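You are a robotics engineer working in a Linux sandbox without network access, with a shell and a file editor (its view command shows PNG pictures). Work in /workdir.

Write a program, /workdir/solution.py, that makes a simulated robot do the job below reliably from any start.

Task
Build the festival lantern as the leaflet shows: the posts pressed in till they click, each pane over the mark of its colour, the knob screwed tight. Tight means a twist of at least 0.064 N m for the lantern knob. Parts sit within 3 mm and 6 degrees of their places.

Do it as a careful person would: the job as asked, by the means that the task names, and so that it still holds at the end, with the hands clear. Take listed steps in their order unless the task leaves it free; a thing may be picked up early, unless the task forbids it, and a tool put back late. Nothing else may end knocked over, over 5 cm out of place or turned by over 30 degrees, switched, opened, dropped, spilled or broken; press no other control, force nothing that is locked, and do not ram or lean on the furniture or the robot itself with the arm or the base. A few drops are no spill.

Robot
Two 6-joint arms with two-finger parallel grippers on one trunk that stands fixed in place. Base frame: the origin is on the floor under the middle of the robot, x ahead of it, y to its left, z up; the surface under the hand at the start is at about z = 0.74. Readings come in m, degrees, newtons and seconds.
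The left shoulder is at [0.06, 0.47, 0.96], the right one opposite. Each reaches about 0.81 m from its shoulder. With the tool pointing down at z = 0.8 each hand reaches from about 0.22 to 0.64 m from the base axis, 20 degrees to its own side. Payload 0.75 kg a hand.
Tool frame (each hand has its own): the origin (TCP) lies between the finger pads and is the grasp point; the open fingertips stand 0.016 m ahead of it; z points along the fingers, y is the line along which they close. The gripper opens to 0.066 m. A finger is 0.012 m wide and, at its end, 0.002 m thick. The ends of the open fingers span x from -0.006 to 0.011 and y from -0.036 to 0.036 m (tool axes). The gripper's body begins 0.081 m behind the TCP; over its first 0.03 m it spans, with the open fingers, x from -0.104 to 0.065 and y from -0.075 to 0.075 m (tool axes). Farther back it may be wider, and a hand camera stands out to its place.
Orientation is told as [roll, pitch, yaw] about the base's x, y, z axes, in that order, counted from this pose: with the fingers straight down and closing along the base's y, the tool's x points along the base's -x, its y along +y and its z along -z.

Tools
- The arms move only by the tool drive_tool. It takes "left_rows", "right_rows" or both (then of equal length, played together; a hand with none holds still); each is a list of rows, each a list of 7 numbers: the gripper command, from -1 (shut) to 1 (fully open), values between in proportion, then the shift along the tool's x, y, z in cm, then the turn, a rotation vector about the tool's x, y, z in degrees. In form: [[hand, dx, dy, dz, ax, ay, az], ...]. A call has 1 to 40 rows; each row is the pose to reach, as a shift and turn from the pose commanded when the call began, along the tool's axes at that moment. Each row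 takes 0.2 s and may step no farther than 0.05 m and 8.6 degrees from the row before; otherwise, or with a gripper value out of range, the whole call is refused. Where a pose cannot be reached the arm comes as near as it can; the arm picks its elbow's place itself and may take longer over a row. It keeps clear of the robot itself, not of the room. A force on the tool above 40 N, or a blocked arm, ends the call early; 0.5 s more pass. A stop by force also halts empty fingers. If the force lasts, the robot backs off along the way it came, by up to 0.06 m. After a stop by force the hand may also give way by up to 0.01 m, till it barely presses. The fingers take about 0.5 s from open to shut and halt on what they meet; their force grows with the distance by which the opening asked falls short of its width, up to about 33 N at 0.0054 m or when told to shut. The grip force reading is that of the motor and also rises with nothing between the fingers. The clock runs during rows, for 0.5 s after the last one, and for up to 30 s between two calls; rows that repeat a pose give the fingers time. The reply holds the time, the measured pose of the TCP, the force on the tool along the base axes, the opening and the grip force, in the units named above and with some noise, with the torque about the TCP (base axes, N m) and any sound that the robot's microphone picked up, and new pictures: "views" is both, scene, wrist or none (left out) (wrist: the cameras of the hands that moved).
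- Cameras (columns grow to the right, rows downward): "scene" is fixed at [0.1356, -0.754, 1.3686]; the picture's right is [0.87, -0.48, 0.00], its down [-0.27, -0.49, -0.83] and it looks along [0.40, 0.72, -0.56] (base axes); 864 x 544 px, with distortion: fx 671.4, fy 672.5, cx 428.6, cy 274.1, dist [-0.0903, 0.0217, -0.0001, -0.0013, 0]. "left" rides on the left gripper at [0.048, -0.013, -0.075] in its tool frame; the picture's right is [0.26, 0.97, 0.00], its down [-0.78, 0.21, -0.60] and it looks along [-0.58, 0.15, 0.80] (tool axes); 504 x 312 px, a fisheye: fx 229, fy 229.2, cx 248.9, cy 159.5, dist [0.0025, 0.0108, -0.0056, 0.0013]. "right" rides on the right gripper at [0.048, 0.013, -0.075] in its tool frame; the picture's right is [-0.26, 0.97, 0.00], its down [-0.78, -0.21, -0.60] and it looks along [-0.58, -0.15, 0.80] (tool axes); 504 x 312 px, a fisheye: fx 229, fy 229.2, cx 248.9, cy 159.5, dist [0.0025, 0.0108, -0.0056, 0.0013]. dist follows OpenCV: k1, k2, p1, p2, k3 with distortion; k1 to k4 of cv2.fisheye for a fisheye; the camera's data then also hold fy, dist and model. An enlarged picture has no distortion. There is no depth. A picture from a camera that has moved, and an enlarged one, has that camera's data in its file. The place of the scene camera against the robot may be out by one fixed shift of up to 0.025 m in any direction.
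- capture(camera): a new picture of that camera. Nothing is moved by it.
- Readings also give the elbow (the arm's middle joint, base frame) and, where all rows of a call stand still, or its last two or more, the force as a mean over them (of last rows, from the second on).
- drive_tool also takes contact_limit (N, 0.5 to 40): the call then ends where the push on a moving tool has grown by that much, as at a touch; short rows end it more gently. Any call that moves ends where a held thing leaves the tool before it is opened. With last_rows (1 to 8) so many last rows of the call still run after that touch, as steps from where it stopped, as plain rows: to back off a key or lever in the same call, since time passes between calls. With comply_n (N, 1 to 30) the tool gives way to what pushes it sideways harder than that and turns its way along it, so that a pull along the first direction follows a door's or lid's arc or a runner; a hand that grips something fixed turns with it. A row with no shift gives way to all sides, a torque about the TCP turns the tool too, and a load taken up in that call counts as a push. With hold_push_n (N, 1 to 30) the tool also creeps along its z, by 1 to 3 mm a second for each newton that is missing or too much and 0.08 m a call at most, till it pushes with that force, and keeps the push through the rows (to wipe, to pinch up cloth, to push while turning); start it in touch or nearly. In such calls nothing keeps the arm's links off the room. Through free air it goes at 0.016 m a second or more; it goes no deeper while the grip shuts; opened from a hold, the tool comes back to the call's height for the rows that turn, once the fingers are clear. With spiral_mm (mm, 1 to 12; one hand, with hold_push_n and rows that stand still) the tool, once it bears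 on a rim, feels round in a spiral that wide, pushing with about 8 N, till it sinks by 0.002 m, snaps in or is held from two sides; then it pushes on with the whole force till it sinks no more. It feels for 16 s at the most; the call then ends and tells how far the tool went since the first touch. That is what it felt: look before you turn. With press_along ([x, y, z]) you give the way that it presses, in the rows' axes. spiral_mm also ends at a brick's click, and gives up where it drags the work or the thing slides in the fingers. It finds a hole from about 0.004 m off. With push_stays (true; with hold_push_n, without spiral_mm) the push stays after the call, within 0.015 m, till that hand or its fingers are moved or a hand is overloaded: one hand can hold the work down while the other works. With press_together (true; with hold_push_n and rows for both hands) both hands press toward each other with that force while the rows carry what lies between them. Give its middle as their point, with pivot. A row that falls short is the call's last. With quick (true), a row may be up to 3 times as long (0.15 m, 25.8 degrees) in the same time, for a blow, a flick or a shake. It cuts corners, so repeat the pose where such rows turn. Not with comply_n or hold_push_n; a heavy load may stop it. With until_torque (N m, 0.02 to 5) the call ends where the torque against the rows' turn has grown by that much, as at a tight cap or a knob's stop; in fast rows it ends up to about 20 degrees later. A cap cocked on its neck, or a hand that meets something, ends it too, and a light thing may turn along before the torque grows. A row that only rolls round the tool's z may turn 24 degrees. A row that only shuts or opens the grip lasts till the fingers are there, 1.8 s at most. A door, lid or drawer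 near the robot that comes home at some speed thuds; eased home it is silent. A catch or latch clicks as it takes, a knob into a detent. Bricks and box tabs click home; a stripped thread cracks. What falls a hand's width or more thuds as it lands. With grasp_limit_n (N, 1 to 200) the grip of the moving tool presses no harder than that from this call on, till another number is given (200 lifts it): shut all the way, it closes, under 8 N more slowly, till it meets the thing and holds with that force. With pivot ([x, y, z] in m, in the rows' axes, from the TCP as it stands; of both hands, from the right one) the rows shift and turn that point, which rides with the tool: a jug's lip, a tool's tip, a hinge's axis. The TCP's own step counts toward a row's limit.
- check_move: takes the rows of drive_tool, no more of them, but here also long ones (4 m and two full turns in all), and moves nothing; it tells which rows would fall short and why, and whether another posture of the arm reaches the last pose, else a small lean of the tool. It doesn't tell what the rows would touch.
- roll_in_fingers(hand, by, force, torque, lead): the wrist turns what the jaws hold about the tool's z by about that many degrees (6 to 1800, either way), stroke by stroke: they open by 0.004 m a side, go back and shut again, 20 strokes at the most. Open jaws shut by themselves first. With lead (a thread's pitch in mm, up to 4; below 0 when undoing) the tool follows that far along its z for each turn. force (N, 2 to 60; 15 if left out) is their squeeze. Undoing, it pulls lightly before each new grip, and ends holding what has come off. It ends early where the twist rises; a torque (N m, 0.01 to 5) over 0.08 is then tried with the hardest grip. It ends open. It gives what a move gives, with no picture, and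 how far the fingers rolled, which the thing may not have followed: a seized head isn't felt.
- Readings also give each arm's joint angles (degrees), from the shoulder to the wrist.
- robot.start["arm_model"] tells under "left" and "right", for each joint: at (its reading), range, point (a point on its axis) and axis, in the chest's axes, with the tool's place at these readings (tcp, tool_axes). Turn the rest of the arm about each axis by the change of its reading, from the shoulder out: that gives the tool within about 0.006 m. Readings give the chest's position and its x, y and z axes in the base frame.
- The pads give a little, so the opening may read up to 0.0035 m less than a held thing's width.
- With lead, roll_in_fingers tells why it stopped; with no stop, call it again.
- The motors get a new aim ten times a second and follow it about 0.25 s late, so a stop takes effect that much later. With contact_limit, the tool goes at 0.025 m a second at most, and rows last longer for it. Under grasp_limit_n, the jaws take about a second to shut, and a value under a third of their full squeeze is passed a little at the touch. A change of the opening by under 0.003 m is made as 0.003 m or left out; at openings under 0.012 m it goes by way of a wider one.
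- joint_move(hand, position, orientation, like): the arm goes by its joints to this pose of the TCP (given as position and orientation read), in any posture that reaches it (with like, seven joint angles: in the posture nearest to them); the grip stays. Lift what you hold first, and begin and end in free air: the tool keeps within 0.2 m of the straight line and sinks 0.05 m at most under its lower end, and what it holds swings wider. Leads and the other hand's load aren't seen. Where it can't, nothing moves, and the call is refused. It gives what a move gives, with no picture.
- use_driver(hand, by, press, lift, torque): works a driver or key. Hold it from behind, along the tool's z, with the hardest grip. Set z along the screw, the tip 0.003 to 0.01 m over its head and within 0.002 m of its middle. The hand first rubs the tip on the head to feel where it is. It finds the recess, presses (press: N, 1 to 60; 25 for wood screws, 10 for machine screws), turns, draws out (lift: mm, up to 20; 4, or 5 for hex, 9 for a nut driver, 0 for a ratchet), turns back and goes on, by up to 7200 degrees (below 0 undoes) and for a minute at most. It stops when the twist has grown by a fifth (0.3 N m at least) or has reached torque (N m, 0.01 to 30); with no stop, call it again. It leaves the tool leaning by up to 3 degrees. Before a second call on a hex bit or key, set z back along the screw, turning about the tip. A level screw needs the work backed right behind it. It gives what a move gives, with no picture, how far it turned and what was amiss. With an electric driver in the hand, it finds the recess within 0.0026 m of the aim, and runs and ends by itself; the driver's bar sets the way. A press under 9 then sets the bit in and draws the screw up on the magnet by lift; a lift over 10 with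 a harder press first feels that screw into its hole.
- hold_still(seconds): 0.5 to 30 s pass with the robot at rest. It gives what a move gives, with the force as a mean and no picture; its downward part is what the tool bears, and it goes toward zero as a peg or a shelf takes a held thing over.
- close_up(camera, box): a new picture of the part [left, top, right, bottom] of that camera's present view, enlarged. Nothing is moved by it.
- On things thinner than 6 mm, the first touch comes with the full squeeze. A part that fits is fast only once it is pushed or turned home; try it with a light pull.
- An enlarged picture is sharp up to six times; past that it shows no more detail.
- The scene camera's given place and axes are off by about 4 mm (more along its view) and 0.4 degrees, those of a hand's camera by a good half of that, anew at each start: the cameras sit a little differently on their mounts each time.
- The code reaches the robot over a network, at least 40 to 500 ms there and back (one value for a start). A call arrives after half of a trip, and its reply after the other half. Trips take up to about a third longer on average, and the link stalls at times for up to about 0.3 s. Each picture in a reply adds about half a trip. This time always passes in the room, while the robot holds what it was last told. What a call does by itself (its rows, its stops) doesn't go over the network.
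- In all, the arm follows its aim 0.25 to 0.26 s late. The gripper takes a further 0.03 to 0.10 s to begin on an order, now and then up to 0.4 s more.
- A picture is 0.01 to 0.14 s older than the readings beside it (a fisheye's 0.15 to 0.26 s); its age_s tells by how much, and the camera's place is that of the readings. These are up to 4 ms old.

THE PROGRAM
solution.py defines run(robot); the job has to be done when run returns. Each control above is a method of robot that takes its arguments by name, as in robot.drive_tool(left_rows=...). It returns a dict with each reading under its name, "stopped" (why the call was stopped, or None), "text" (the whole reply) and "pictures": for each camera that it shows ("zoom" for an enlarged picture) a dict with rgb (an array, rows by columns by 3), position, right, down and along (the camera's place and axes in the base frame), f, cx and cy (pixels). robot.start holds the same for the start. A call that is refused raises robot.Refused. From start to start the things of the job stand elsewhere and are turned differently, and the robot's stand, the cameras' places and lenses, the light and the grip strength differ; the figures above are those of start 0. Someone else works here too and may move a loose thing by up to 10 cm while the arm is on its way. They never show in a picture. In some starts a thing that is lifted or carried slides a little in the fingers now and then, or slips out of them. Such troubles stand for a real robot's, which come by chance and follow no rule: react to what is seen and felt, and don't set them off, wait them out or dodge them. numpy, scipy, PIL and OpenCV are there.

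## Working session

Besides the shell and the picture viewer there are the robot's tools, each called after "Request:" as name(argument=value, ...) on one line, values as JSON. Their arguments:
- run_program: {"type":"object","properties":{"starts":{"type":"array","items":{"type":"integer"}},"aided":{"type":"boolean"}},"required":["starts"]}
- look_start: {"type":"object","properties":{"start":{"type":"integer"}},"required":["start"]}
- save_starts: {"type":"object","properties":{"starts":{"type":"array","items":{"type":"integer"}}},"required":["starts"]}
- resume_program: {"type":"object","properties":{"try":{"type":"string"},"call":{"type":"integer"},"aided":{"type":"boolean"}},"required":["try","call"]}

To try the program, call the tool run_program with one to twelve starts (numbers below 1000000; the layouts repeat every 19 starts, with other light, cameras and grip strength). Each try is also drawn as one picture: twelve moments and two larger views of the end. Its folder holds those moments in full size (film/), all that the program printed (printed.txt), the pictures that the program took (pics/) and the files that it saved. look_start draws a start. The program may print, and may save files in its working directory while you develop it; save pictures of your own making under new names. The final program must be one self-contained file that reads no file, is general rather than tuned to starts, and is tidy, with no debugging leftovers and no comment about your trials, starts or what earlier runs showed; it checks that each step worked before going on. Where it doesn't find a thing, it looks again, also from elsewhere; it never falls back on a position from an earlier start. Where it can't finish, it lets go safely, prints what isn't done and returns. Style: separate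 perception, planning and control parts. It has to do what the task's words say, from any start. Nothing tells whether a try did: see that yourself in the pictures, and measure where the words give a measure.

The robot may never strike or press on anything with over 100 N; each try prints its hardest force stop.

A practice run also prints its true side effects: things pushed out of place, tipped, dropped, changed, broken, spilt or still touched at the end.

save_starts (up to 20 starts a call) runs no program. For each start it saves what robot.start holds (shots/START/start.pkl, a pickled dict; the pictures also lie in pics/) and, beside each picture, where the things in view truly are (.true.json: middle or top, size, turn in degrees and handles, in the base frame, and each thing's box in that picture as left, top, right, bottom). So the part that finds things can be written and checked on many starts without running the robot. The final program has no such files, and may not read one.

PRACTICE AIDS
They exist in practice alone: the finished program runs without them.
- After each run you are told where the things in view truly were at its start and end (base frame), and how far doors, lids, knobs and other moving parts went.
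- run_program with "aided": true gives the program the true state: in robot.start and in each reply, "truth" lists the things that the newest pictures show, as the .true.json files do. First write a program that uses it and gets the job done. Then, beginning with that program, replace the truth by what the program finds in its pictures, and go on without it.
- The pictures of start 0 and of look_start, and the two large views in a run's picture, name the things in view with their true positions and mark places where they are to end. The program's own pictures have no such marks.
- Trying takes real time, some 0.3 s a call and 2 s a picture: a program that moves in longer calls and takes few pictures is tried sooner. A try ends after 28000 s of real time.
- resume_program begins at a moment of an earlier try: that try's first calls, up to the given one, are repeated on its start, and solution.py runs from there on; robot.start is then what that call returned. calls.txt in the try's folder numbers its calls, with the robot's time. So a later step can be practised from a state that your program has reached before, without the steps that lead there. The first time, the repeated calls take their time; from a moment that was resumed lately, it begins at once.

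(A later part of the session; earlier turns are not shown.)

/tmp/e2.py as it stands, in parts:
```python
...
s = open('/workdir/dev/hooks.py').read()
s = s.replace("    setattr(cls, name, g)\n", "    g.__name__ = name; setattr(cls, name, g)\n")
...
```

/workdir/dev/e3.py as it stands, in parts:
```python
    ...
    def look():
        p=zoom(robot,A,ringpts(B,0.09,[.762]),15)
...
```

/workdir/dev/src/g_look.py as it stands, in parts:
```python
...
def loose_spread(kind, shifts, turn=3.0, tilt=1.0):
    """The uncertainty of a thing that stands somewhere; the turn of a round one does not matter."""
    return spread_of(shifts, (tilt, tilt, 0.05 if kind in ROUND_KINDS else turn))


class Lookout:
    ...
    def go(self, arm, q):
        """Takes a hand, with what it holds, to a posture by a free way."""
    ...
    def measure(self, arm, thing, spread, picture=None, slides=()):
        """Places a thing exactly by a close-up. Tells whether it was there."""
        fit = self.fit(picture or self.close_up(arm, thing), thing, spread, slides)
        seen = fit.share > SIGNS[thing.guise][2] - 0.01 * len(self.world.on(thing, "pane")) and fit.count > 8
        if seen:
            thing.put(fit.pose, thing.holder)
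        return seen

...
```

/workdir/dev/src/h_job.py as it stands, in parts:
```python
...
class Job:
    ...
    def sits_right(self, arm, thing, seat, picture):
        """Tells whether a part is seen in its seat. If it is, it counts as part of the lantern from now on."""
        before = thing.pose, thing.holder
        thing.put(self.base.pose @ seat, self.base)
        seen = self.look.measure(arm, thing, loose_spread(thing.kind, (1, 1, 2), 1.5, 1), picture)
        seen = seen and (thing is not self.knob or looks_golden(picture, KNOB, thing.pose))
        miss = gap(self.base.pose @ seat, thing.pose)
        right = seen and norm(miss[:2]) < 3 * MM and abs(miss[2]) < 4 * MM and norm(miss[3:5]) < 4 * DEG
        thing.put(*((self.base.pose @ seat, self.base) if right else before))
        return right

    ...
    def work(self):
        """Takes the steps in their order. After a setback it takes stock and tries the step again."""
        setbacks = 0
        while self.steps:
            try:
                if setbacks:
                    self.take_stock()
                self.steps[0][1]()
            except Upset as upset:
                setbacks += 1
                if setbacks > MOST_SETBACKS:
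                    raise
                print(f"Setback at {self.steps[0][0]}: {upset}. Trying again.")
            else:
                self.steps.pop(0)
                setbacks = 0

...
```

```bash
cd /workdir; python3 - <<'E'
p='dev/src/h_job.py'; s=open(p).read()
a="""        seen = self.look.measure(arm, thing, loose_spread(thing.kind, (1, 1, 2), 1.5, 1), picture)
"""
b="""        spread = loose_spread(thing.kind, (1, 1, 2), 1.5, 3 if thing is self.candle else 1)
        seen = self.look.measure(arm, thing, spread, picture)
"""
assert s.count(a)==1
open(p,'w').write(s.replace(a,b))
E
cat dev/src/g_look.py; grep -n "Refused" dev/src/*.py
```

```text
# ======================================================================================
# Looking
# ======================================================================================

# The places on the table at which each hand looks when it searches.
SEARCH_PLACES = {"right": [(0.33, -0.27), (0.52, -0.2), (0.5, -0.48), (0.38, -0.05), (0.3, -0.55)],
                 "left": [(0.42, 0.22), (0.38, 0.05), (0.45, 0.4)]}
# For each kind of thing: the height of its frame over its ground, and the least score and share that count as seen.
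SIGNS = {"base": (22 * MM, 0.25, 0.56), "rack": (0, 0.3, 0.55), "tray": (0, 0.25, 0.4), "candle": (0, 0.3, 0.65),
         "ring": (8 * MM, 0.4, 0.5), "dome": (0, 0.5, 0.5), "knob": (0, 0.45, 0.5), "post": (PEG, 0.5, 0.5),
         "pane": (0, 0.5, 0.76), "held pane": (0, 0.5, 0.71), "lying dome": (0, 0.8, 0.43)}


def loose_spread(kind, shifts, turn=3.0, tilt=1.0):
    """The uncertainty of a thing that stands somewhere; the turn of a round one does not matter."""
    return spread_of(shifts, (tilt, tilt, 0.05 if kind in ROUND_KINDS else turn))


class Lookout:
    """Moves the hand cameras about, and keeps the world up to date by what they see."""

    def __init__(self, arms, world):
        self.arms, self.world = arms, world
        self.sightings, self.placing = [], 0
        self.table_pictures = []

    def clearance(self, arm):
        held = self.world.on(arm)
        load = (held[0].shape, held[0].local) if held else None
        return Clearance(self.world, max(arm.opening, (arm.grip + 1) / 2 * FULL_OPENING), load, held)

    def withdraw(self, arm, least=0.0):
        """Lifts a hand straight up till it is clear of everything, or as far as it can."""
        clearance, target = self.clearance(arm), None
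        for height in np.arange(0.01, 0.17, 0.01):
            if arm.chain.line(arm.q, shift(z=height) @ arm.pose, 0.02) is None:
                break
            target = shift(z=height) @ arm.pose
            if height >= least and clearance(target) > 0.015:
                break
        if target is not None:
            arm.slide(target, 8 * MM, free=False)

    def go(self, arm, q):
        """Takes a hand, with what it holds, to a posture by a free way."""
        if not arm.anchored:
            arm.anchor()
        path = None if q is None else plan_route(arm.chain, self.clearance(arm), arm.q, q)
        if path is None:
            raise Upset(f"the {arm.side} hand finds no free way")
        arm.travel(path)

    def view(self, arm, target, distance, roll=0, tilt=0):
        """Takes a hand to where it sees a point. Tells whether it can."""
        if not self.world.on(arm):
            arm.set_opening(FULL_OPENING)
        q = free_view(arm.chain, self.clearance(arm), target, distance, roll * DEG, tilt * DEG)
        if q is not None:
            self.go(arm, q)
        return q is not None

    def circle(self, arm, target, distance):
        """Takes a hand round a point, and yields at each place from which it sees it."""
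        for roll in (0, 55, -55):
            if any(self.view(arm, target, distance, roll * share, tilt) for share, tilt in ((1, 10), (0.6, 25))):
                yield

    def park(self, arm):
        side = 1 if arm.side == "left" else -1
        self.go(arm, arm.chain.joints(frame(tool_rotation(side * 10 * DEG), (0.36, side * 0.52, 1.04))))

    def call(self, side):
        """The arm of one side, with the other one out of its way."""
        for arm in self.arms.values():
            if arm.side != side and abs(arm.pose[1, 3]) < 0.49:
                self.park(arm)
        return self.arms[side]

    def capture(self, arm):
        """A wide picture of the table. The last ones are kept."""
        self.table_pictures = [*self.table_pictures[-24:], arm.capture()]
        return self.table_pictures[-1]

    def close_up(self, arm, thing, border=8):
        return arm.close_up(apply(thing.pose, self.world.group(thing).corners), border)

    def fit(self, picture, thing, spread, slides=()):
        others = self.world.scenery([thing, *self.world.landmarks(thing)])
        return fit_slid(picture, self.world.group(thing), thing.pose, spread, others, slides)

    def measure(self, arm, thing, spread, picture=None, slides=()):
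        """Places a thing exactly by a close-up. Tells whether it was there."""
        fit = self.fit(picture or self.close_up(arm, thing), thing, spread, slides)
        seen = fit.share > SIGNS[thing.guise][2] - 0.01 * len(self.world.on(thing, "pane")) and fit.count > 8
        if seen:
            thing.put(fit.pose, thing.holder)
        return seen

    def recognise(self, arm, wide, thing):
        """Looks for a thing in a wide picture, and makes sure of it by a close-up. Tells whether it was found."""
        height, least_score, least_share = SIGNS[thing.kind]
        before, parts, fits = thing.pose, self.world.on(thing), []
        tilt = 0.3 if thing.kind in ("base", "rack") else 1 if thing.home is None else 2.5
        for score, pose in spot([wide], pattern_with(thing.kind, height, parts), 3):
            thing.put(self.world.on_ground(pose, height) if thing.kind in LOOSE_KINDS else shift(z=height) @ pose)
            if thing.kind == "base" and len(parts) < 8 and abs(wrap(yaw_of(pose) - yaw_of(before))) > np.pi / 2:
                thing.put(thing.pose @ upright((0, 0, 0), np.pi))
            if score > least_score and wide.shows(apply(thing.pose, thing.shape.corners)).mean() > 0.6:
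                fits.append((score, self.fit(wide, thing, loose_spread(thing.kind, (3, 3, 2), tilt=tilt))))
        for _, fit in sorted(fits, key=lambda found: -found[0] - found[1].share)[:2]:
            thing.put(fit.pose)
            if fit.share > 0.7 * least_share and self.measure(arm, thing, loose_spread(thing.kind, 2, 1.5, 1.5 * tilt)):
                return True
        thing.put(before)
        return False

    def fit_resting(self, pictures, thing, shape, place):
        """The best fit among all the ways in which a part may stand or lie at a place."""
        others, leeway = self.world.scenery([thing]), np.array([4, 4, 1.5]) * max(1, shape.size / 0.06)

        def agreed(pose):
            ground = inv(pose) @ place
            spread = spread_of(leeway, (3, 3, 6) if tilt_of(pose) > 8 * DEG else (2, 2, 0.05), ground)
            fits = [fit_pose(picture, shape, pose, spread, others, 1) for picture in pictures]
            drift = np.mean([untwist(inv(pose) @ fit.pose) for fit in fits], axis=0)
            return Fit(pose @ twist(drift), np.mean([fit.share for fit in fits]), min(fit.count for fit in fits))

        best = sorted((agreed(place @ rest) for rest in resting_poses(thing.kind)), key=lambda fit: -fit.share)[:4]
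        return max(best + [agreed(fit.pose) for fit in best], key=lambda fit: fit.share)

    def recognise_toppled(self, arm, wide, thing):
        """Like recognise, for a part that may stand or lie. It takes pictures from several sides to tell which."""
        guise = "lying dome" if thing.kind == "dome" else thing.kind
        shape, (_, least_score, least_share) = SHAPES[guise], SIGNS[guise]
        room = lathe([(0.7, 0), (0.7, 1)], 8) * max(0.05, 0.9 * shape.size)
        places = [self.world.on_ground(pose, 0) for score, pose in spot([wide], PATTERNS[guise], 2)
                  if score > 0.6 * least_score]
        firsts = [(place, arm.close_up(apply(place, room))) for place in places
                  if wide.shows(apply(place, room)).mean() > 0.7]
        for place, first in firsts:
            fit = self.fit_resting([first], thing, shape, place)
            if fit.share > least_share + 0.05:
                place[:2, 3] = apply(fit.pose, UP * MIDDLES[thing.kind])[:2]
                more = [arm.close_up(apply(place, room)) for _ in self.circle(arm, place[:3, 3], 0.19 + shape.size)]
                fit = self.fit_resting([first, *more], thing, shape, place)
                if fit.share > least_share + 0.05 and fit.count > 15:
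                    thing.put(fit.pose)
                    return True
        return False

    def recognise_cocked(self, pictures, thing, seat):
        """Looks in close-ups of a seat for a part that stands askew there. Tells whether it was found."""
        fit = self.fit_resting(pictures, thing, thing.shape, seat) if pictures else Fit(seat)
        found = fit.share > SIGNS[thing.kind][2] + 0.05
        if found:
            thing.put(fit.pose)
        return found

    def search(self, arm, things, near=(), toppled=False):
        """Looks from one place after the other till all these things are found."""
        missing, recognise = list(things), self.recognise_toppled if toppled else self.recognise
        for roll, distance in ((0, 0.4), (50, 0.33), (-50, 0.33), (0, 0.27)):
            for place in [*near, *SEARCH_PLACES[arm.side]]:
                if not self.view(arm, np.array([*place[:2], TABLE]), distance, roll):
                    continue
                wide = self.capture(arm)
                missing = [thing for thing in missing if not recognise(arm, wide, thing)]
                if not missing:
                    return
        raise Trouble("cannot find the " + " and the ".join(thing.kind for thing in missing))

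    def spot_base(self, picture, base):
        """Finds the base in a picture whose own pose is only roughly known."""
        score, pose = spot([picture], PATTERNS["base"], 1)[0]
        pose = shift(z=BASE_HEIGHT) @ pose
        if abs(wrap(yaw_of(pose) - yaw_of(base.pose))) > np.pi / 2:
            pose = pose @ upright((0, 0, 0), np.pi)
        fit = fit_pose(picture, BASE, pose, spread_of((3, 3, 10), 3), [(ROBOT_PLATE, np.eye(4))])
        found = score > 0.45 and fit.share > 0.6
        if found:
            base.put(fit.pose)
        return found

    def find_base(self, arm, base):
        if self.spot_base(arm.capture(), base):
            return
        for place in [(0.38, -0.05), (0.38, -0.2), (0.42, 0.05), *SEARCH_PLACES[arm.side]]:
            if self.view(arm, np.array([*place, TABLE]), 0.36, 0, 10) and self.spot_base(arm.capture(), base):
                return
        raise Trouble("cannot find the base")

    def count_sightings(self, arm):
        return sum(sighting[0] == arm.side for sighting in self.sightings)

    def calibrate(self, arm, base):
        """Sights the base from several sides, to learn where the arm and its camera truly are."""
        chains = {side: one.chain for side, one in self.arms.items()}
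        arm.set_opening(FULL_OPENING)
        for q in calibration_postures(arm.chain, Clearance(self.world, FULL_OPENING), base.pose, 5):
            self.go(arm, q)
            before = base.pose
            spotted = self.spot_base(self.capture(arm), base)
            if norm((base.position - before[:3, 3])[:2]) > (45 if self.count_sightings(arm) < 2 else 22) * MM:
                before, self.placing = base.pose, self.placing + 1
            picture = self.close_up(arm, base)
            fit = self.fit(picture, base, spread_of(2, 1) if spotted else spread_of(4, 1.5))
            base.put(before)
            if fit.share > SIGNS["base"][2]:
                self.sightings.append((arm.side, picture.q, inv(picture.pose) @ fit.pose, self.placing))
                base.put(calibrate(chains, self.sightings)[self.placing])

    def find_rack(self, arm, rack):
        """Finds the rack, and makes sure that its row of posts is not taken one place on or the wrong way round."""
        self.search(arm, [rack], [apply(rack.pose, RACK_MIDDLE)])
        for _ in range(4):
            self.view(arm, apply(rack.pose, RACK_MIDDLE), 0.36)
            picture, pose, fits = self.close_up(arm, rack, 40), rack.pose, []
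            for places, angle in ((0, 0), (-1, 0), (1, 0), (5, np.pi)):
                rack.put(pose @ upright((places * RACK_PITCH, 0, 0), angle))
                fits.append(self.fit(picture, rack, loose_spread("rack", 2, 1, 0.5)))
            best = max(fits, key=lambda fit: fit.share * fit.count)
            rack.put(best.pose)
            if best is fits[0]:
                return

    def find_in_rack(self, arm, rack, part):
        """Looks from several sides for a part that has stayed in its place in the rack, or has fallen back there."""
        self.find_rack(arm, rack)
        for roll, size in ((0, 1.5), (40, 3), (-40, 3)):
            part.put(rack.pose @ part.slot, rack)
            spread = loose_spread(part.kind, size, 2 * size, size)
            if self.view(arm, part.position + UP * 0.08, 0.22, roll, 10) and self.measure(arm, part, spread):
                return
        part.put(NOWHERE)
        raise Trouble(f"cannot find the {part.kind}")

    def read_colours(self, arm, rack):
        """Tells the panes in the rack by their colours, two of each."""
        panes = self.world.on(rack, "pane")
        for roll in (None, 0, 40, -40):
            if roll is not None and not self.view(arm, panes[2].position + UP * 0.08, 0.3, roll, 15):
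                continue
            picture = arm.close_up(np.vstack([apply(pane.pose, PANE.corners) for pane in panes]))
            for pane in panes:
                pane.colour = pane_colour(picture, pane.pose, self.world.scenery([pane])) or pane.colour
            if sorted(str(pane.colour) for pane in panes) == sorted(MARK_COLOURS):
                return
        raise Upset("cannot tell the colours of the panes")

    def overview(self):
        """The wide pictures of the table, each placed by what is now known of the arm that took it."""
        for picture in self.table_pictures:
            picture.pose = picture.chain.pose(picture.q) @ picture.chain.mount
        return self.table_pictures

    def spot_leaflet(self, leaflet, candle):
        """Places the leaflet, so that the hands can keep off it. The white candle is no part of its page."""
        for score, pose in spot(self.overview(), PATTERNS["leaflet"], 10):
            if score > 0.3 and LEAFLET.hull.distance(apply(inv(pose), candle.position)) > 15 * MM:
                leaflet.put(pose)
                return


dev/src/f_arm.py:52:            except self.robot.Refused:
dev/src/h_job.py:559:                with contextlib.suppress(Trouble, self.robot.Refused):
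dev/src/h_job.py:562:            with contextlib.suppress(Trouble, self.robot.Refused):
```

```bash
cd /workdir; cat dev/src/f_arm.py
```

```text
# ======================================================================================
# Control
# ======================================================================================

STIFFNESS = np.array([250.0, 320.0, 180.0, 60.0, 135.0, 60.0])     # N m for each radian
PLAY = np.array([0.12, 0.7, 0.4, 0.25, 0.3, 0.2]) * DEG            # how far friction lets a joint trail
WAIST, SHOULDER, ELBOW, WRIST, ROLL = 0, 1, 2, 4, 5
ROLL_END = 165 * DEG
ROLL_FRICTION = 0.04                                               # N m


class Arm:
    """Drives one arm in joint space, making up for the sag and the friction of its joints."""

    def __init__(self, robot, side):
        self.robot, self.side = robot, side
        self.chain = Chain(robot.start, side)
        self.lens = Lens(robot.start["pictures"][side])
        sag = np.array([0.0, 1.1, 0.45, 0.0, 0.0, 0.0]) * DEG
        self.lag = np.array([sag - PLAY, sag + PLAY])     # angle less command, when turning up and down
        self.wrist_lag = -0.15 * DEG                      # the same after the wrist has taken a run-up
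        self.grip, self.clicks = 1.0, 0
        self.absorb(robot.start)
        self.cast_off()

    def absorb(self, reply):
        """Takes over the readings of a reply."""
        def reading(name):
            return np.array(reply[f"{self.side}_{name}"], float)

        rotation = Rotation.from_euler("xyz", reading("orientation"), degrees=True).as_matrix() @ FINGERS_DOWN
        self.measured = frame(rotation, reading("position"))
        self.q = self.chain.sharpen(reading("joint angles")[JOINTS] * DEG, self.measured, 0.03 * DEG)
        self.opening, self.thrust = float(reading("gripper_width")), reading("force")[2]
        self.torque = -reading("ft_torque") @ rotation[:, 2]      # against a roll about the tool's z
        self.clicks += any(sound in str(reply.get("heard")) for sound in ("snap", "click"))
        self.reply = reply

    @property
    def pose(self):
        return self.chain.pose(self.q)

    def anchor(self):
        """Makes a short joint move, after which the commanded pose is known exactly."""
        like = self.reply[f"{self.side}_joint angles"]
        for step in [(0, 0, 0.015), (0, 0, 0), (0.02, 0, 0), (0, 0, -0.01), (0.02, 0, -0.01)]:
            target = shift(*step) @ self.measured
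            angles = Rotation.from_matrix(target[:3, :3] @ FINGERS_DOWN).as_euler("xyz", degrees=True)
            try:
                self.absorb(self.robot.joint_move(hand=self.side, position=target[:3, 3].tolist(),
                                                  orientation=angles.tolist(), like=like))
            except self.robot.Refused:
                continue
            aim = self.chain.read_joints(target, self.q)
            if aim is not None:
                self.aim, self.anchored = aim, True
                return
        self.cast_off()

    def cast_off(self):
        """Guesses the commands, at the start and after a stop."""
        self.aim, self.anchored = self.q - self.lag.mean(0), False

    def play(self, rows, aim, **options):
        """Sends rows that end at these commanded joint angles. Returns why the arm was stopped, or None."""
        rows = [[self.grip, *map(float, row)] for row in rows]
        reply = self.robot.drive_tool(**{f"{self.side}_rows": rows}, **options)
        self.absorb(reply)
        self.aim = aim
        stopped = reply["stopped"] or next((text for name, text in reply.items() if "out of reach" in name), None)
        if stopped:
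            self.cast_off()
        return stopped

    def drive(self, aims):
        """Goes through commanded joint angles, one row for each or more."""
        steps, last = [], self.aim
        for aim in aims:
            move = gap(self.chain.read_pose(last), self.chain.read_pose(aim))
            count = int(np.ceil(max(norm(move[:3]) / 0.045, norm(move[3:]) / (7.8 * DEG), 1)))
            steps += [last + (aim - last) * (i + 1) / count for i in range(count)]
            last = aim
        while steps:
            origin = inv(self.chain.read_pose(self.aim))
            moves = (untwist(origin @ self.chain.read_pose(aim)) for aim in steps[:40])
            rows = [np.r_[move[:3] * 100, move[3:] / DEG]
                    for move in itertools.takewhile(lambda move: norm(move[3:]) < 165 * DEG, moves)]
            stopped = self.play(rows, steps[len(rows) - 1])
            if stopped:
                raise Upset(stopped)
            steps = steps[len(rows):]

    @property
    def rolled(self):
        """The commanded angle of the last joint, counted about the tool's z."""
        return self.chain.roll_sense * self.aim[ROLL]

    def roll(self, angle, step, **options):
        """Turns the last joint alone to such an angle. Returns why the arm was stopped, or None."""
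        turns = np.linspace(0, angle - self.rolled, int(abs(angle - self.rolled) / step) + 2)[1:]
        rows = [(0, 0, 0, 0, 0, part / DEG) for part in turns]
        return self.play(rows, np.r_[self.aim[:ROLL], self.chain.roll_sense * angle], **options)

    def travel(self, path):
        """Goes briskly along a path of joint angles, to within a few millimetres."""
        self.drive([q - self.lag.mean(0) for q in path])

    def creep(self, path, free=True):
        """Goes slowly along a path, each command leading its joint by the lag that was last seen.

        free tells that nothing is touched on the way, so that the lag can be learnt from it.
        """
        aims, aim, turned, sense = [], self.aim, self.q, np.zeros(6)
        for q in path:
            moving = np.abs(q - turned) > 0.03 * DEG
            sense, turned = np.where(moving, np.sign(q - turned), sense), np.where(moving, q, turned)
            aim = np.select([sense > 0, sense < 0], q - self.lag, aim)
            aims.append(aim)
        self.drive(aims + aims[-1:])
        if free and self.anchored:
            miss = np.clip(self.q - path[-1], -0.5 * DEG, 0.5 * DEG)
            self.lag += miss * np.array([sense > 0, sense < 0]) * np.where(miss * sense < 0, 0.8, 0.5)

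    def slide(self, target, step=5 * MM, **options):
        """Creeps straight to a pose."""
        path = self.chain.line(self.q, target, step)
        if path is None:
            raise Upset(f"the {self.side} hand cannot reach on")
        self.creep(path, **options)

    def rise(self, height, step=8 * MM, **options):
        """Goes straight up or, where that is out of reach, up and back toward the shoulder."""
        inward = unit((self.chain.shoulder - self.pose[:3, 3]) * [1, 1, 0])
        targets = [frame(position=(UP + inward * back) * height) @ self.pose for back in (0, 0.15, 0.3, 0.5, 0.8)]
        self.slide(next((one for one in targets if self.chain.line(self.q, one, step)), targets[0]), step, **options)

    def drag(self, poses):
        """Draws a load through these poses as far as they can be reached, and makes up for what the arm trails."""
        path = [self.q]
        for pose in poses:
            q = self.chain.joints(pose, path[-1])
            if q is None:
                break
            path.append(q)
        self.creep(path, free=False)
        self.drive([self.aim + (path[-1] - self.q) * share for share in (0.3, 0.6, 0.9, 0.9)])

    def eased_aim(self):
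        """Commands at which the joints rest in the middle of their play."""
        return self.aim + np.clip(self.q - self.lag.mean(0) - self.aim, -PLAY, PLAY)

    def steps_to(self, tip, goal):
        """The turns of waist, shoulder and wrist that bring the tip, a point of the tool, to a goal."""
        joints, q = [WAIST, SHOULDER, WRIST], self.q.copy()
        for _ in range(2):
            point = apply(self.chain.pose(q), tip)
            q[joints] += np.linalg.solve(self.chain.jacobian(q, point)[:3, joints], goal - point)
        return q - self.q

    def settle(self, tip, goal, tolerance=0.6 * MM, tries=10):
        """Sets waist and wrist so that the shoulder alone would take the tip to the goal. Returns the miss.

        The other joints rest, since they move in jerks. The wrist does so too, unless it takes a run-up.
        """
        aim = self.eased_aim()
        for attempt in range(tries + 1):
            steps = self.steps_to(tip, goal)
            misses = np.abs(steps) * norm(self.chain.jacobian(self.q, apply(self.pose, tip))[:2], axis=0)
            miss = np.hypot(misses[WAIST], misses[WRIST])
            if miss < tolerance * (1 + 0.08 * attempt) or attempt == tries:
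                return miss
            wanted, aims = self.q + steps, []
            waist, wrist = misses[[WAIST, WRIST]] > 0.6 * tolerance
            sense = int(steps[WAIST] < 0)
            if waist:
                aim[WAIST] = wanted[WAIST] - self.lag[sense, WAIST]
            if wrist:
                aim[WRIST] = wanted[WRIST] - self.wrist_lag
                aims = [aim - 0.9 * DEG * (np.arange(6) == WRIST)] * 2
            self.drive(aims + [aim.copy()])
            error = np.clip(self.q - wanted, -0.3 * DEG, 0.3 * DEG)
            self.lag[sense, WAIST] += 0.45 * error[WAIST] * waist
            self.wrist_lag += 0.35 * error[WRIST] * wrist

    def sink(self, tip, goal):
        """Takes the tip to the goal's height by the shoulder alone."""
        step = self.steps_to(tip, goal)[SHOULDER]
        aim = self.eased_aim()
        first, last = aim[SHOULDER], self.q[SHOULDER] + step - self.lag[int(step < 0), SHOULDER]
        self.drive([np.where(np.arange(6) == SHOULDER, angle, aim) for angle in [*np.linspace(first, last, 6), last]])

    def let_down(self, target, tip, height):
        """Sinks bit by bit from a height over a pose, unless something holds the tip up. Tells whether it got there."""
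        self.slide(shift(z=height) @ target, free=False)
        for left in np.linspace(height, 0, int(height / (8 * MM)) + 2)[1:]:
            goal = apply(target, tip) + UP * left
            if left > 10 * MM:
                self.settle(tip, goal, tries=4)
            self.sink(tip, goal)
            if apply(self.pose, tip)[2] > goal[2] + 4 * MM:
                return False
        return True

    def dip(self, target, tip, step=2 * MM, **options):
        """Creeps a short way to a pose with the elbow at rest, since the elbow moves in jerks."""
        start, path = apply(self.pose, tip), [self.q]
        way = apply(target, tip) - start
        count = int(norm(way) / step) + 1
        for left in np.arange(count - 1, -1, -1) / count:
            path.append(self.chain.nudge(path[-1], shift(z=-way[2] * left) @ target, tip, [ELBOW]))
        self.creep(path[1:], **options)

    def bear_down(self, tip, force, start):
        """Adds to the commands at the start what makes the tip push straight down with a force."""
        aim = start - self.chain.jacobian(self.q, apply(self.pose, tip))[2] * force / STIFFNESS
        self.drive([self.aim + (aim - self.aim) * share for share in (0.25, 0.5, 0.75, 1, 1)])

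    def press(self, tip, force):
        self.bear_down(tip, force, self.eased_aim())
        self.relax()

    def screw(self, force, torque):
        """Bears down and rolls on as far as the wrist can. Tells whether the twist reached the torque."""
        self.bear_down(np.zeros(3), force, self.eased_aim())
        stopped = self.roll(ROLL_END, 15 * DEG, until_torque=torque)
        if stopped and "torque" not in stopped:
            raise Upset(stopped)
        self.relax()
        return bool(stopped)

    def wind_up(self, force, torque):
        """Like screw, but bit by bit and by the readings. The twist stays on, so that nothing is turned back."""
        self.bear_down(np.zeros(3), force, self.eased_aim())
        for _ in range(20):
            self.drive([self.aim + self.chain.roll_sense * 1.5 * DEG * (np.arange(6) == ROLL)])
            reached = self.torque > torque + ROLL_FRICTION
            if reached:
                break
        self.relax(ROLL)
        return reached

    def relax(self, count=6):
        """Takes the strain off the first joints."""
        aim = np.where(np.arange(6) < count, self.q - self.lag.mean(0), self.aim)
        self.drive([(self.aim + aim) / 2, aim])

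    def set_opening(self, opening):
        self.grip = float(np.clip(2 * opening / FULL_OPENING - 1, -1, 1))

    def move_fingers(self, opening):
        self.set_opening(opening)
        self.drive([self.aim] * 2)

    def grips(self, width):
        """Whether the fingers are shut on something of about this width."""
        return self.grip < -0.99 and max(width - 3.5 * MM, 0.25 * width) < self.opening < width + 1.3 * MM

    def fingers(self, pose=None, opening=None):
        """The two fingers as shapes with their poses."""
        pose = self.pose if pose is None else pose
        half = (self.opening if opening is None else opening) / 2
        return [(FINGERS[0], pose @ shift(y=half)), (FINGERS[1], pose @ shift(y=-half))]

    def as_picture(self, data):
        self.q = self.chain.sharpen(self.q, camera_pose(data) @ inv(self.chain.given_mount), 0.005 * DEG)
        picture = Picture(data, self.pose @ self.chain.mount, self.fingers())
        picture.chain, picture.q = self.chain, self.q
        return picture

    def capture(self):
        return self.as_picture(self.robot.capture(camera=self.side)["pictures"][self.side])

    def close_up(self, points, border=4):
        """An enlarged picture of the part of the view in which these points lie."""
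        pixels = self.lens.project(apply(inv(self.pose @ self.chain.mount), points))
        low = np.clip(pixels.min(0) - border, 0, self.lens.size - 30)
        high = np.clip(pixels.max(0) + border, low + 30, self.lens.size)
        reply = self.robot.close_up(camera=self.side, box=[int(v) for v in (*low, *high)])
        return self.as_picture(reply["pictures"]["zoom"])
```

```bash
cd /workdir; grep -l REFUSED runs/*/trace.txt | tail; grep -h REFUSED runs/05*/trace.txt runs/04*/trace.txt | cut -c1-300 | sort | uniq -c | sort -rn | head; df -h . | tail -1; grep -rn "Refused" dev/src/*.py | wc -l
```

```text
runs/019_start103/trace.txt
runs/034_start172/trace.txt
runs/035_start172/trace.txt
/dev/vda        252G   11G   71G  14% /
3
```

```bash
cd /workdir; grep -h REFUSED runs/*/trace.txt | cut -c1-300 | tail; grep -il "refus" runs/05[45]*/printed.txt runs/05[45]*/calls.txt; for f in runs/054*/printed.txt; do echo $f; head -c 500 $f; done | cut -c1-250 | head -60
```

```text
   1     1  REFUSED joint_move it found no way there; nothing moved
   1     1  REFUSED joint_move it found no way there; nothing moved
   1     1  REFUSED joint_move it found no way there; nothing moved
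runs/054_start344/printed.txt
Setback at the candle: the candle does not sit right. Trying again.
Setback at the candle: the candle does not sit right. Trying again.
Setback at the candle: the candle does not sit right. Trying again.
The lantern is built and its knob is tight.
left to do 0 ['92:the candle does not sit right', '252:the candle does not sit right', '405:the candle does not sit right']
real 950 s pics 201 cpu 163
runs/054_start345/printed.txt
Setback at the candle: the candle does not sit right. Trying again.
Stopped at the candle: cannot find the candle.
Not done: the candle, arm, the candle, arm, the candle
left to do 5 ['109:the candle does not sit right', '270:cannot find the candle']
real 641 s pics 142 cpu 131
runs/054_start350/printed.txt
Setback at the candle: the candle does not sit right. Trying again.
Setback at the candle: the fingers cannot get at the toppled candle. Trying again.
Setback at the candle: the fingers cannot get at the toppled candle. Trying again.
Setback at the candle: the fingers cannot get at the toppled candle. Trying again.
Setback at the candle: the fingers cannot get at the toppled candle. Trying again.
Stopped at the candle: row 3 (row 3: the arm would meet the robot's body; short by 0.004 m and 2.0 druns/054_start360/printed.txt
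Setback at the candle: the candle does not sit right. Trying again.
Setback at the candle: the candle does not sit right. Trying again.
Setback at the candle: the candle does not sit right. Trying again.
The lantern is built and its knob is tight.
left to do 0 ['96:the candle does not sit right', '173:the candle does not sit right', '281:the candle does not sit right']
real 756 s pics 133 cpu 98
```

```bash
cd /workdir; python3 - <<'E'
p='dev/src/g_look.py'; s=open(p).read()
a="""        if q is not None:
            self.go(arm, q)
        return q is not None
"""
b="""        if q is None:
            return False
        try:
            self.go(arm, q)
        except arm.robot.Refused:
            return False
        return True
"""
assert s.count(a)==1
open(p,'w').write(s.replace(a,b))
p='dev/src/h_job.py'; s=open(p).read()
a="            except Upset as upset:\n"
b="            except (Upset, self.robot.Refused) as upset:\n"
assert s.count(a)==1
open(p,'w').write(s.replace(a,b))
E
dev/build.sh final; (cd dev; python3 unused.py); awk 'length>120' solution.py; cp solution.py dev/final_056.py; rm -rf dev/src_056; cp -r dev/src dev/src_056; diff dev/final_049.py solution.py
```

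```text
2563 ../solution.py
never read: ['run']
155a156,159
>     def distance(self, point):
>         """About how far a point lies outside the body."""
>         return (self.planes[:, :3] @ point + self.planes[:, 3]).max()
> 
455c459
<     *[(height, box([0], (-235, -225, -217, 217, 225, 235), [0]) * MM, -0.15) for height in (25, 100, 180)],
---
>     *[(height, np.r_[patch((0, 0), (-270, -213)), patch((0, 0), (213, 270))], -0.15) for height in (25, 100, 180)],
1062,1064c1066,1070
<     def on_tray(self, pose, height):
<         """A pose on the table or, if it lies in the tray, that pose raised to a height over the tray's floor."""
<         tray = self.on(None, "tray")[0].pose
---
>     def on_ground(self, pose, height):
>         """A pose on the table, but raised to a height over the base's top or the tray's floor if it lies there."""
>         base, tray = self.on(None, "base")[0].position, self.on(None, "tray")[0].pose
>         if norm(pose[:2, 3] - base[:2]) < SOCKET_CIRCLE:
>             return frame(pose[:3, :3], (*pose[:2, 3], base[2] + height))
1771c1777,1779
<         if q is not None:
---
>         if q is None:
>             return False
>         try:
1773c1781,1783
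<         return q is not None
---
>         except arm.robot.Refused:
>             return False
>         return True
1818c1828
<             thing.put(self.world.on_tray(pose, height) if thing.kind in LOOSE_KINDS else shift(z=height) @ pose)
---
>             thing.put(self.world.on_ground(pose, height) if thing.kind in LOOSE_KINDS else shift(z=height) @ pose)
1849c1859
<         places = [self.world.on_tray(pose, 0) for score, pose in spot([wide], PATTERNS[guise], 2)
---
>         places = [self.world.on_ground(pose, 0) for score, pose in spot([wide], PATTERNS[guise], 2)
1863a1874,1881
>     def recognise_cocked(self, pictures, thing, seat):
>         """Looks in close-ups of a seat for a part that stands askew there. Tells whether it was found."""
>         fit = self.fit_resting(pictures, thing, thing.shape, seat) if pictures else Fit(seat)
>         found = fit.share > SIGNS[thing.kind][2] + 0.05
>         if found:
>             thing.put(fit.pose)
>         return found
> 
1961,1965c1979,1984
<     def spot_leaflet(self, leaflet):
<         """Places the leaflet, so that the hands can keep off it."""
<         score, pose = spot(self.overview(), PATTERNS["leaflet"], 1)[0]
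<         if score > 0.3:
<             leaflet.put(pose)
---
>     def spot_leaflet(self, leaflet, candle):
>         """Places the leaflet, so that the hands can keep off it. The white candle is no part of its page."""
>         for score, pose in spot(self.overview(), PATTERNS["leaflet"], 10):
>             if score > 0.3 and LEAFLET.hull.distance(apply(inv(pose), candle.position)) > 15 * MM:
>                 leaflet.put(pose)
>                 return
1976a1996
> CANDLE_FORCES = (9, 16)        # which take it home once it is in its recess
2031c2051
<         self.look.spot_leaflet(self.world.add("leaflet", NOWHERE))
---
>         self.look.spot_leaflet(self.world.add("leaflet", NOWHERE), self.candle)
2252c2272,2276
<         return self.is_down(arm, thing, seat, 3 * MM)
---
>         down = self.is_down(arm, thing, seat, 3 * MM)
>         if down and thing is self.candle:
>             for force in CANDLE_FORCES:
>                 arm.press(tip, force)
>         return down
2261c2285
<     def sits_right(self, arm, thing, seat, picture=None):
---
>     def sits_right(self, arm, thing, seat, picture):
2265,2266c2289,2290
<         picture = picture or self.look.close_up(arm, thing)
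<         seen = self.look.measure(arm, thing, loose_spread(thing.kind, (1, 1, 2), 1.5, 1), picture)
---
>         spread = loose_spread(thing.kind, (1, 1, 2), 1.5, 3 if thing is self.candle else 1)
>         seen = self.look.measure(arm, thing, spread, picture)
2472,2474c2496,2498
<             middle = apply(self.base.pose @ self.seat, part.shape.corners.mean(0))
<             votes = [self.sits_right(arm, part, self.seat) for _ in self.look.circle(arm, middle, 0.2)]
<             if sum(votes) > len(votes) / 2:
---
>             corners = apply(self.base.pose @ self.seat, part.shape.corners)
>             pictures = [arm.close_up(corners, 8) for _ in self.look.circle(arm, corners.mean(0), 0.2)]
>             if sum(self.sits_right(arm, part, self.seat, picture) for picture in pictures) > len(pictures) / 2:
2476a2501,2502
>             if part is self.candle and self.look.recognise_cocked(pictures, part, self.base.pose @ self.seat):
>                 return
2491c2517
<             except Upset:
---
>             except (Upset, self.robot.Refused) as upset:
2494a2521
>                 print(f"Setback at {self.steps[0][0]}: {upset}. Trying again.")
```

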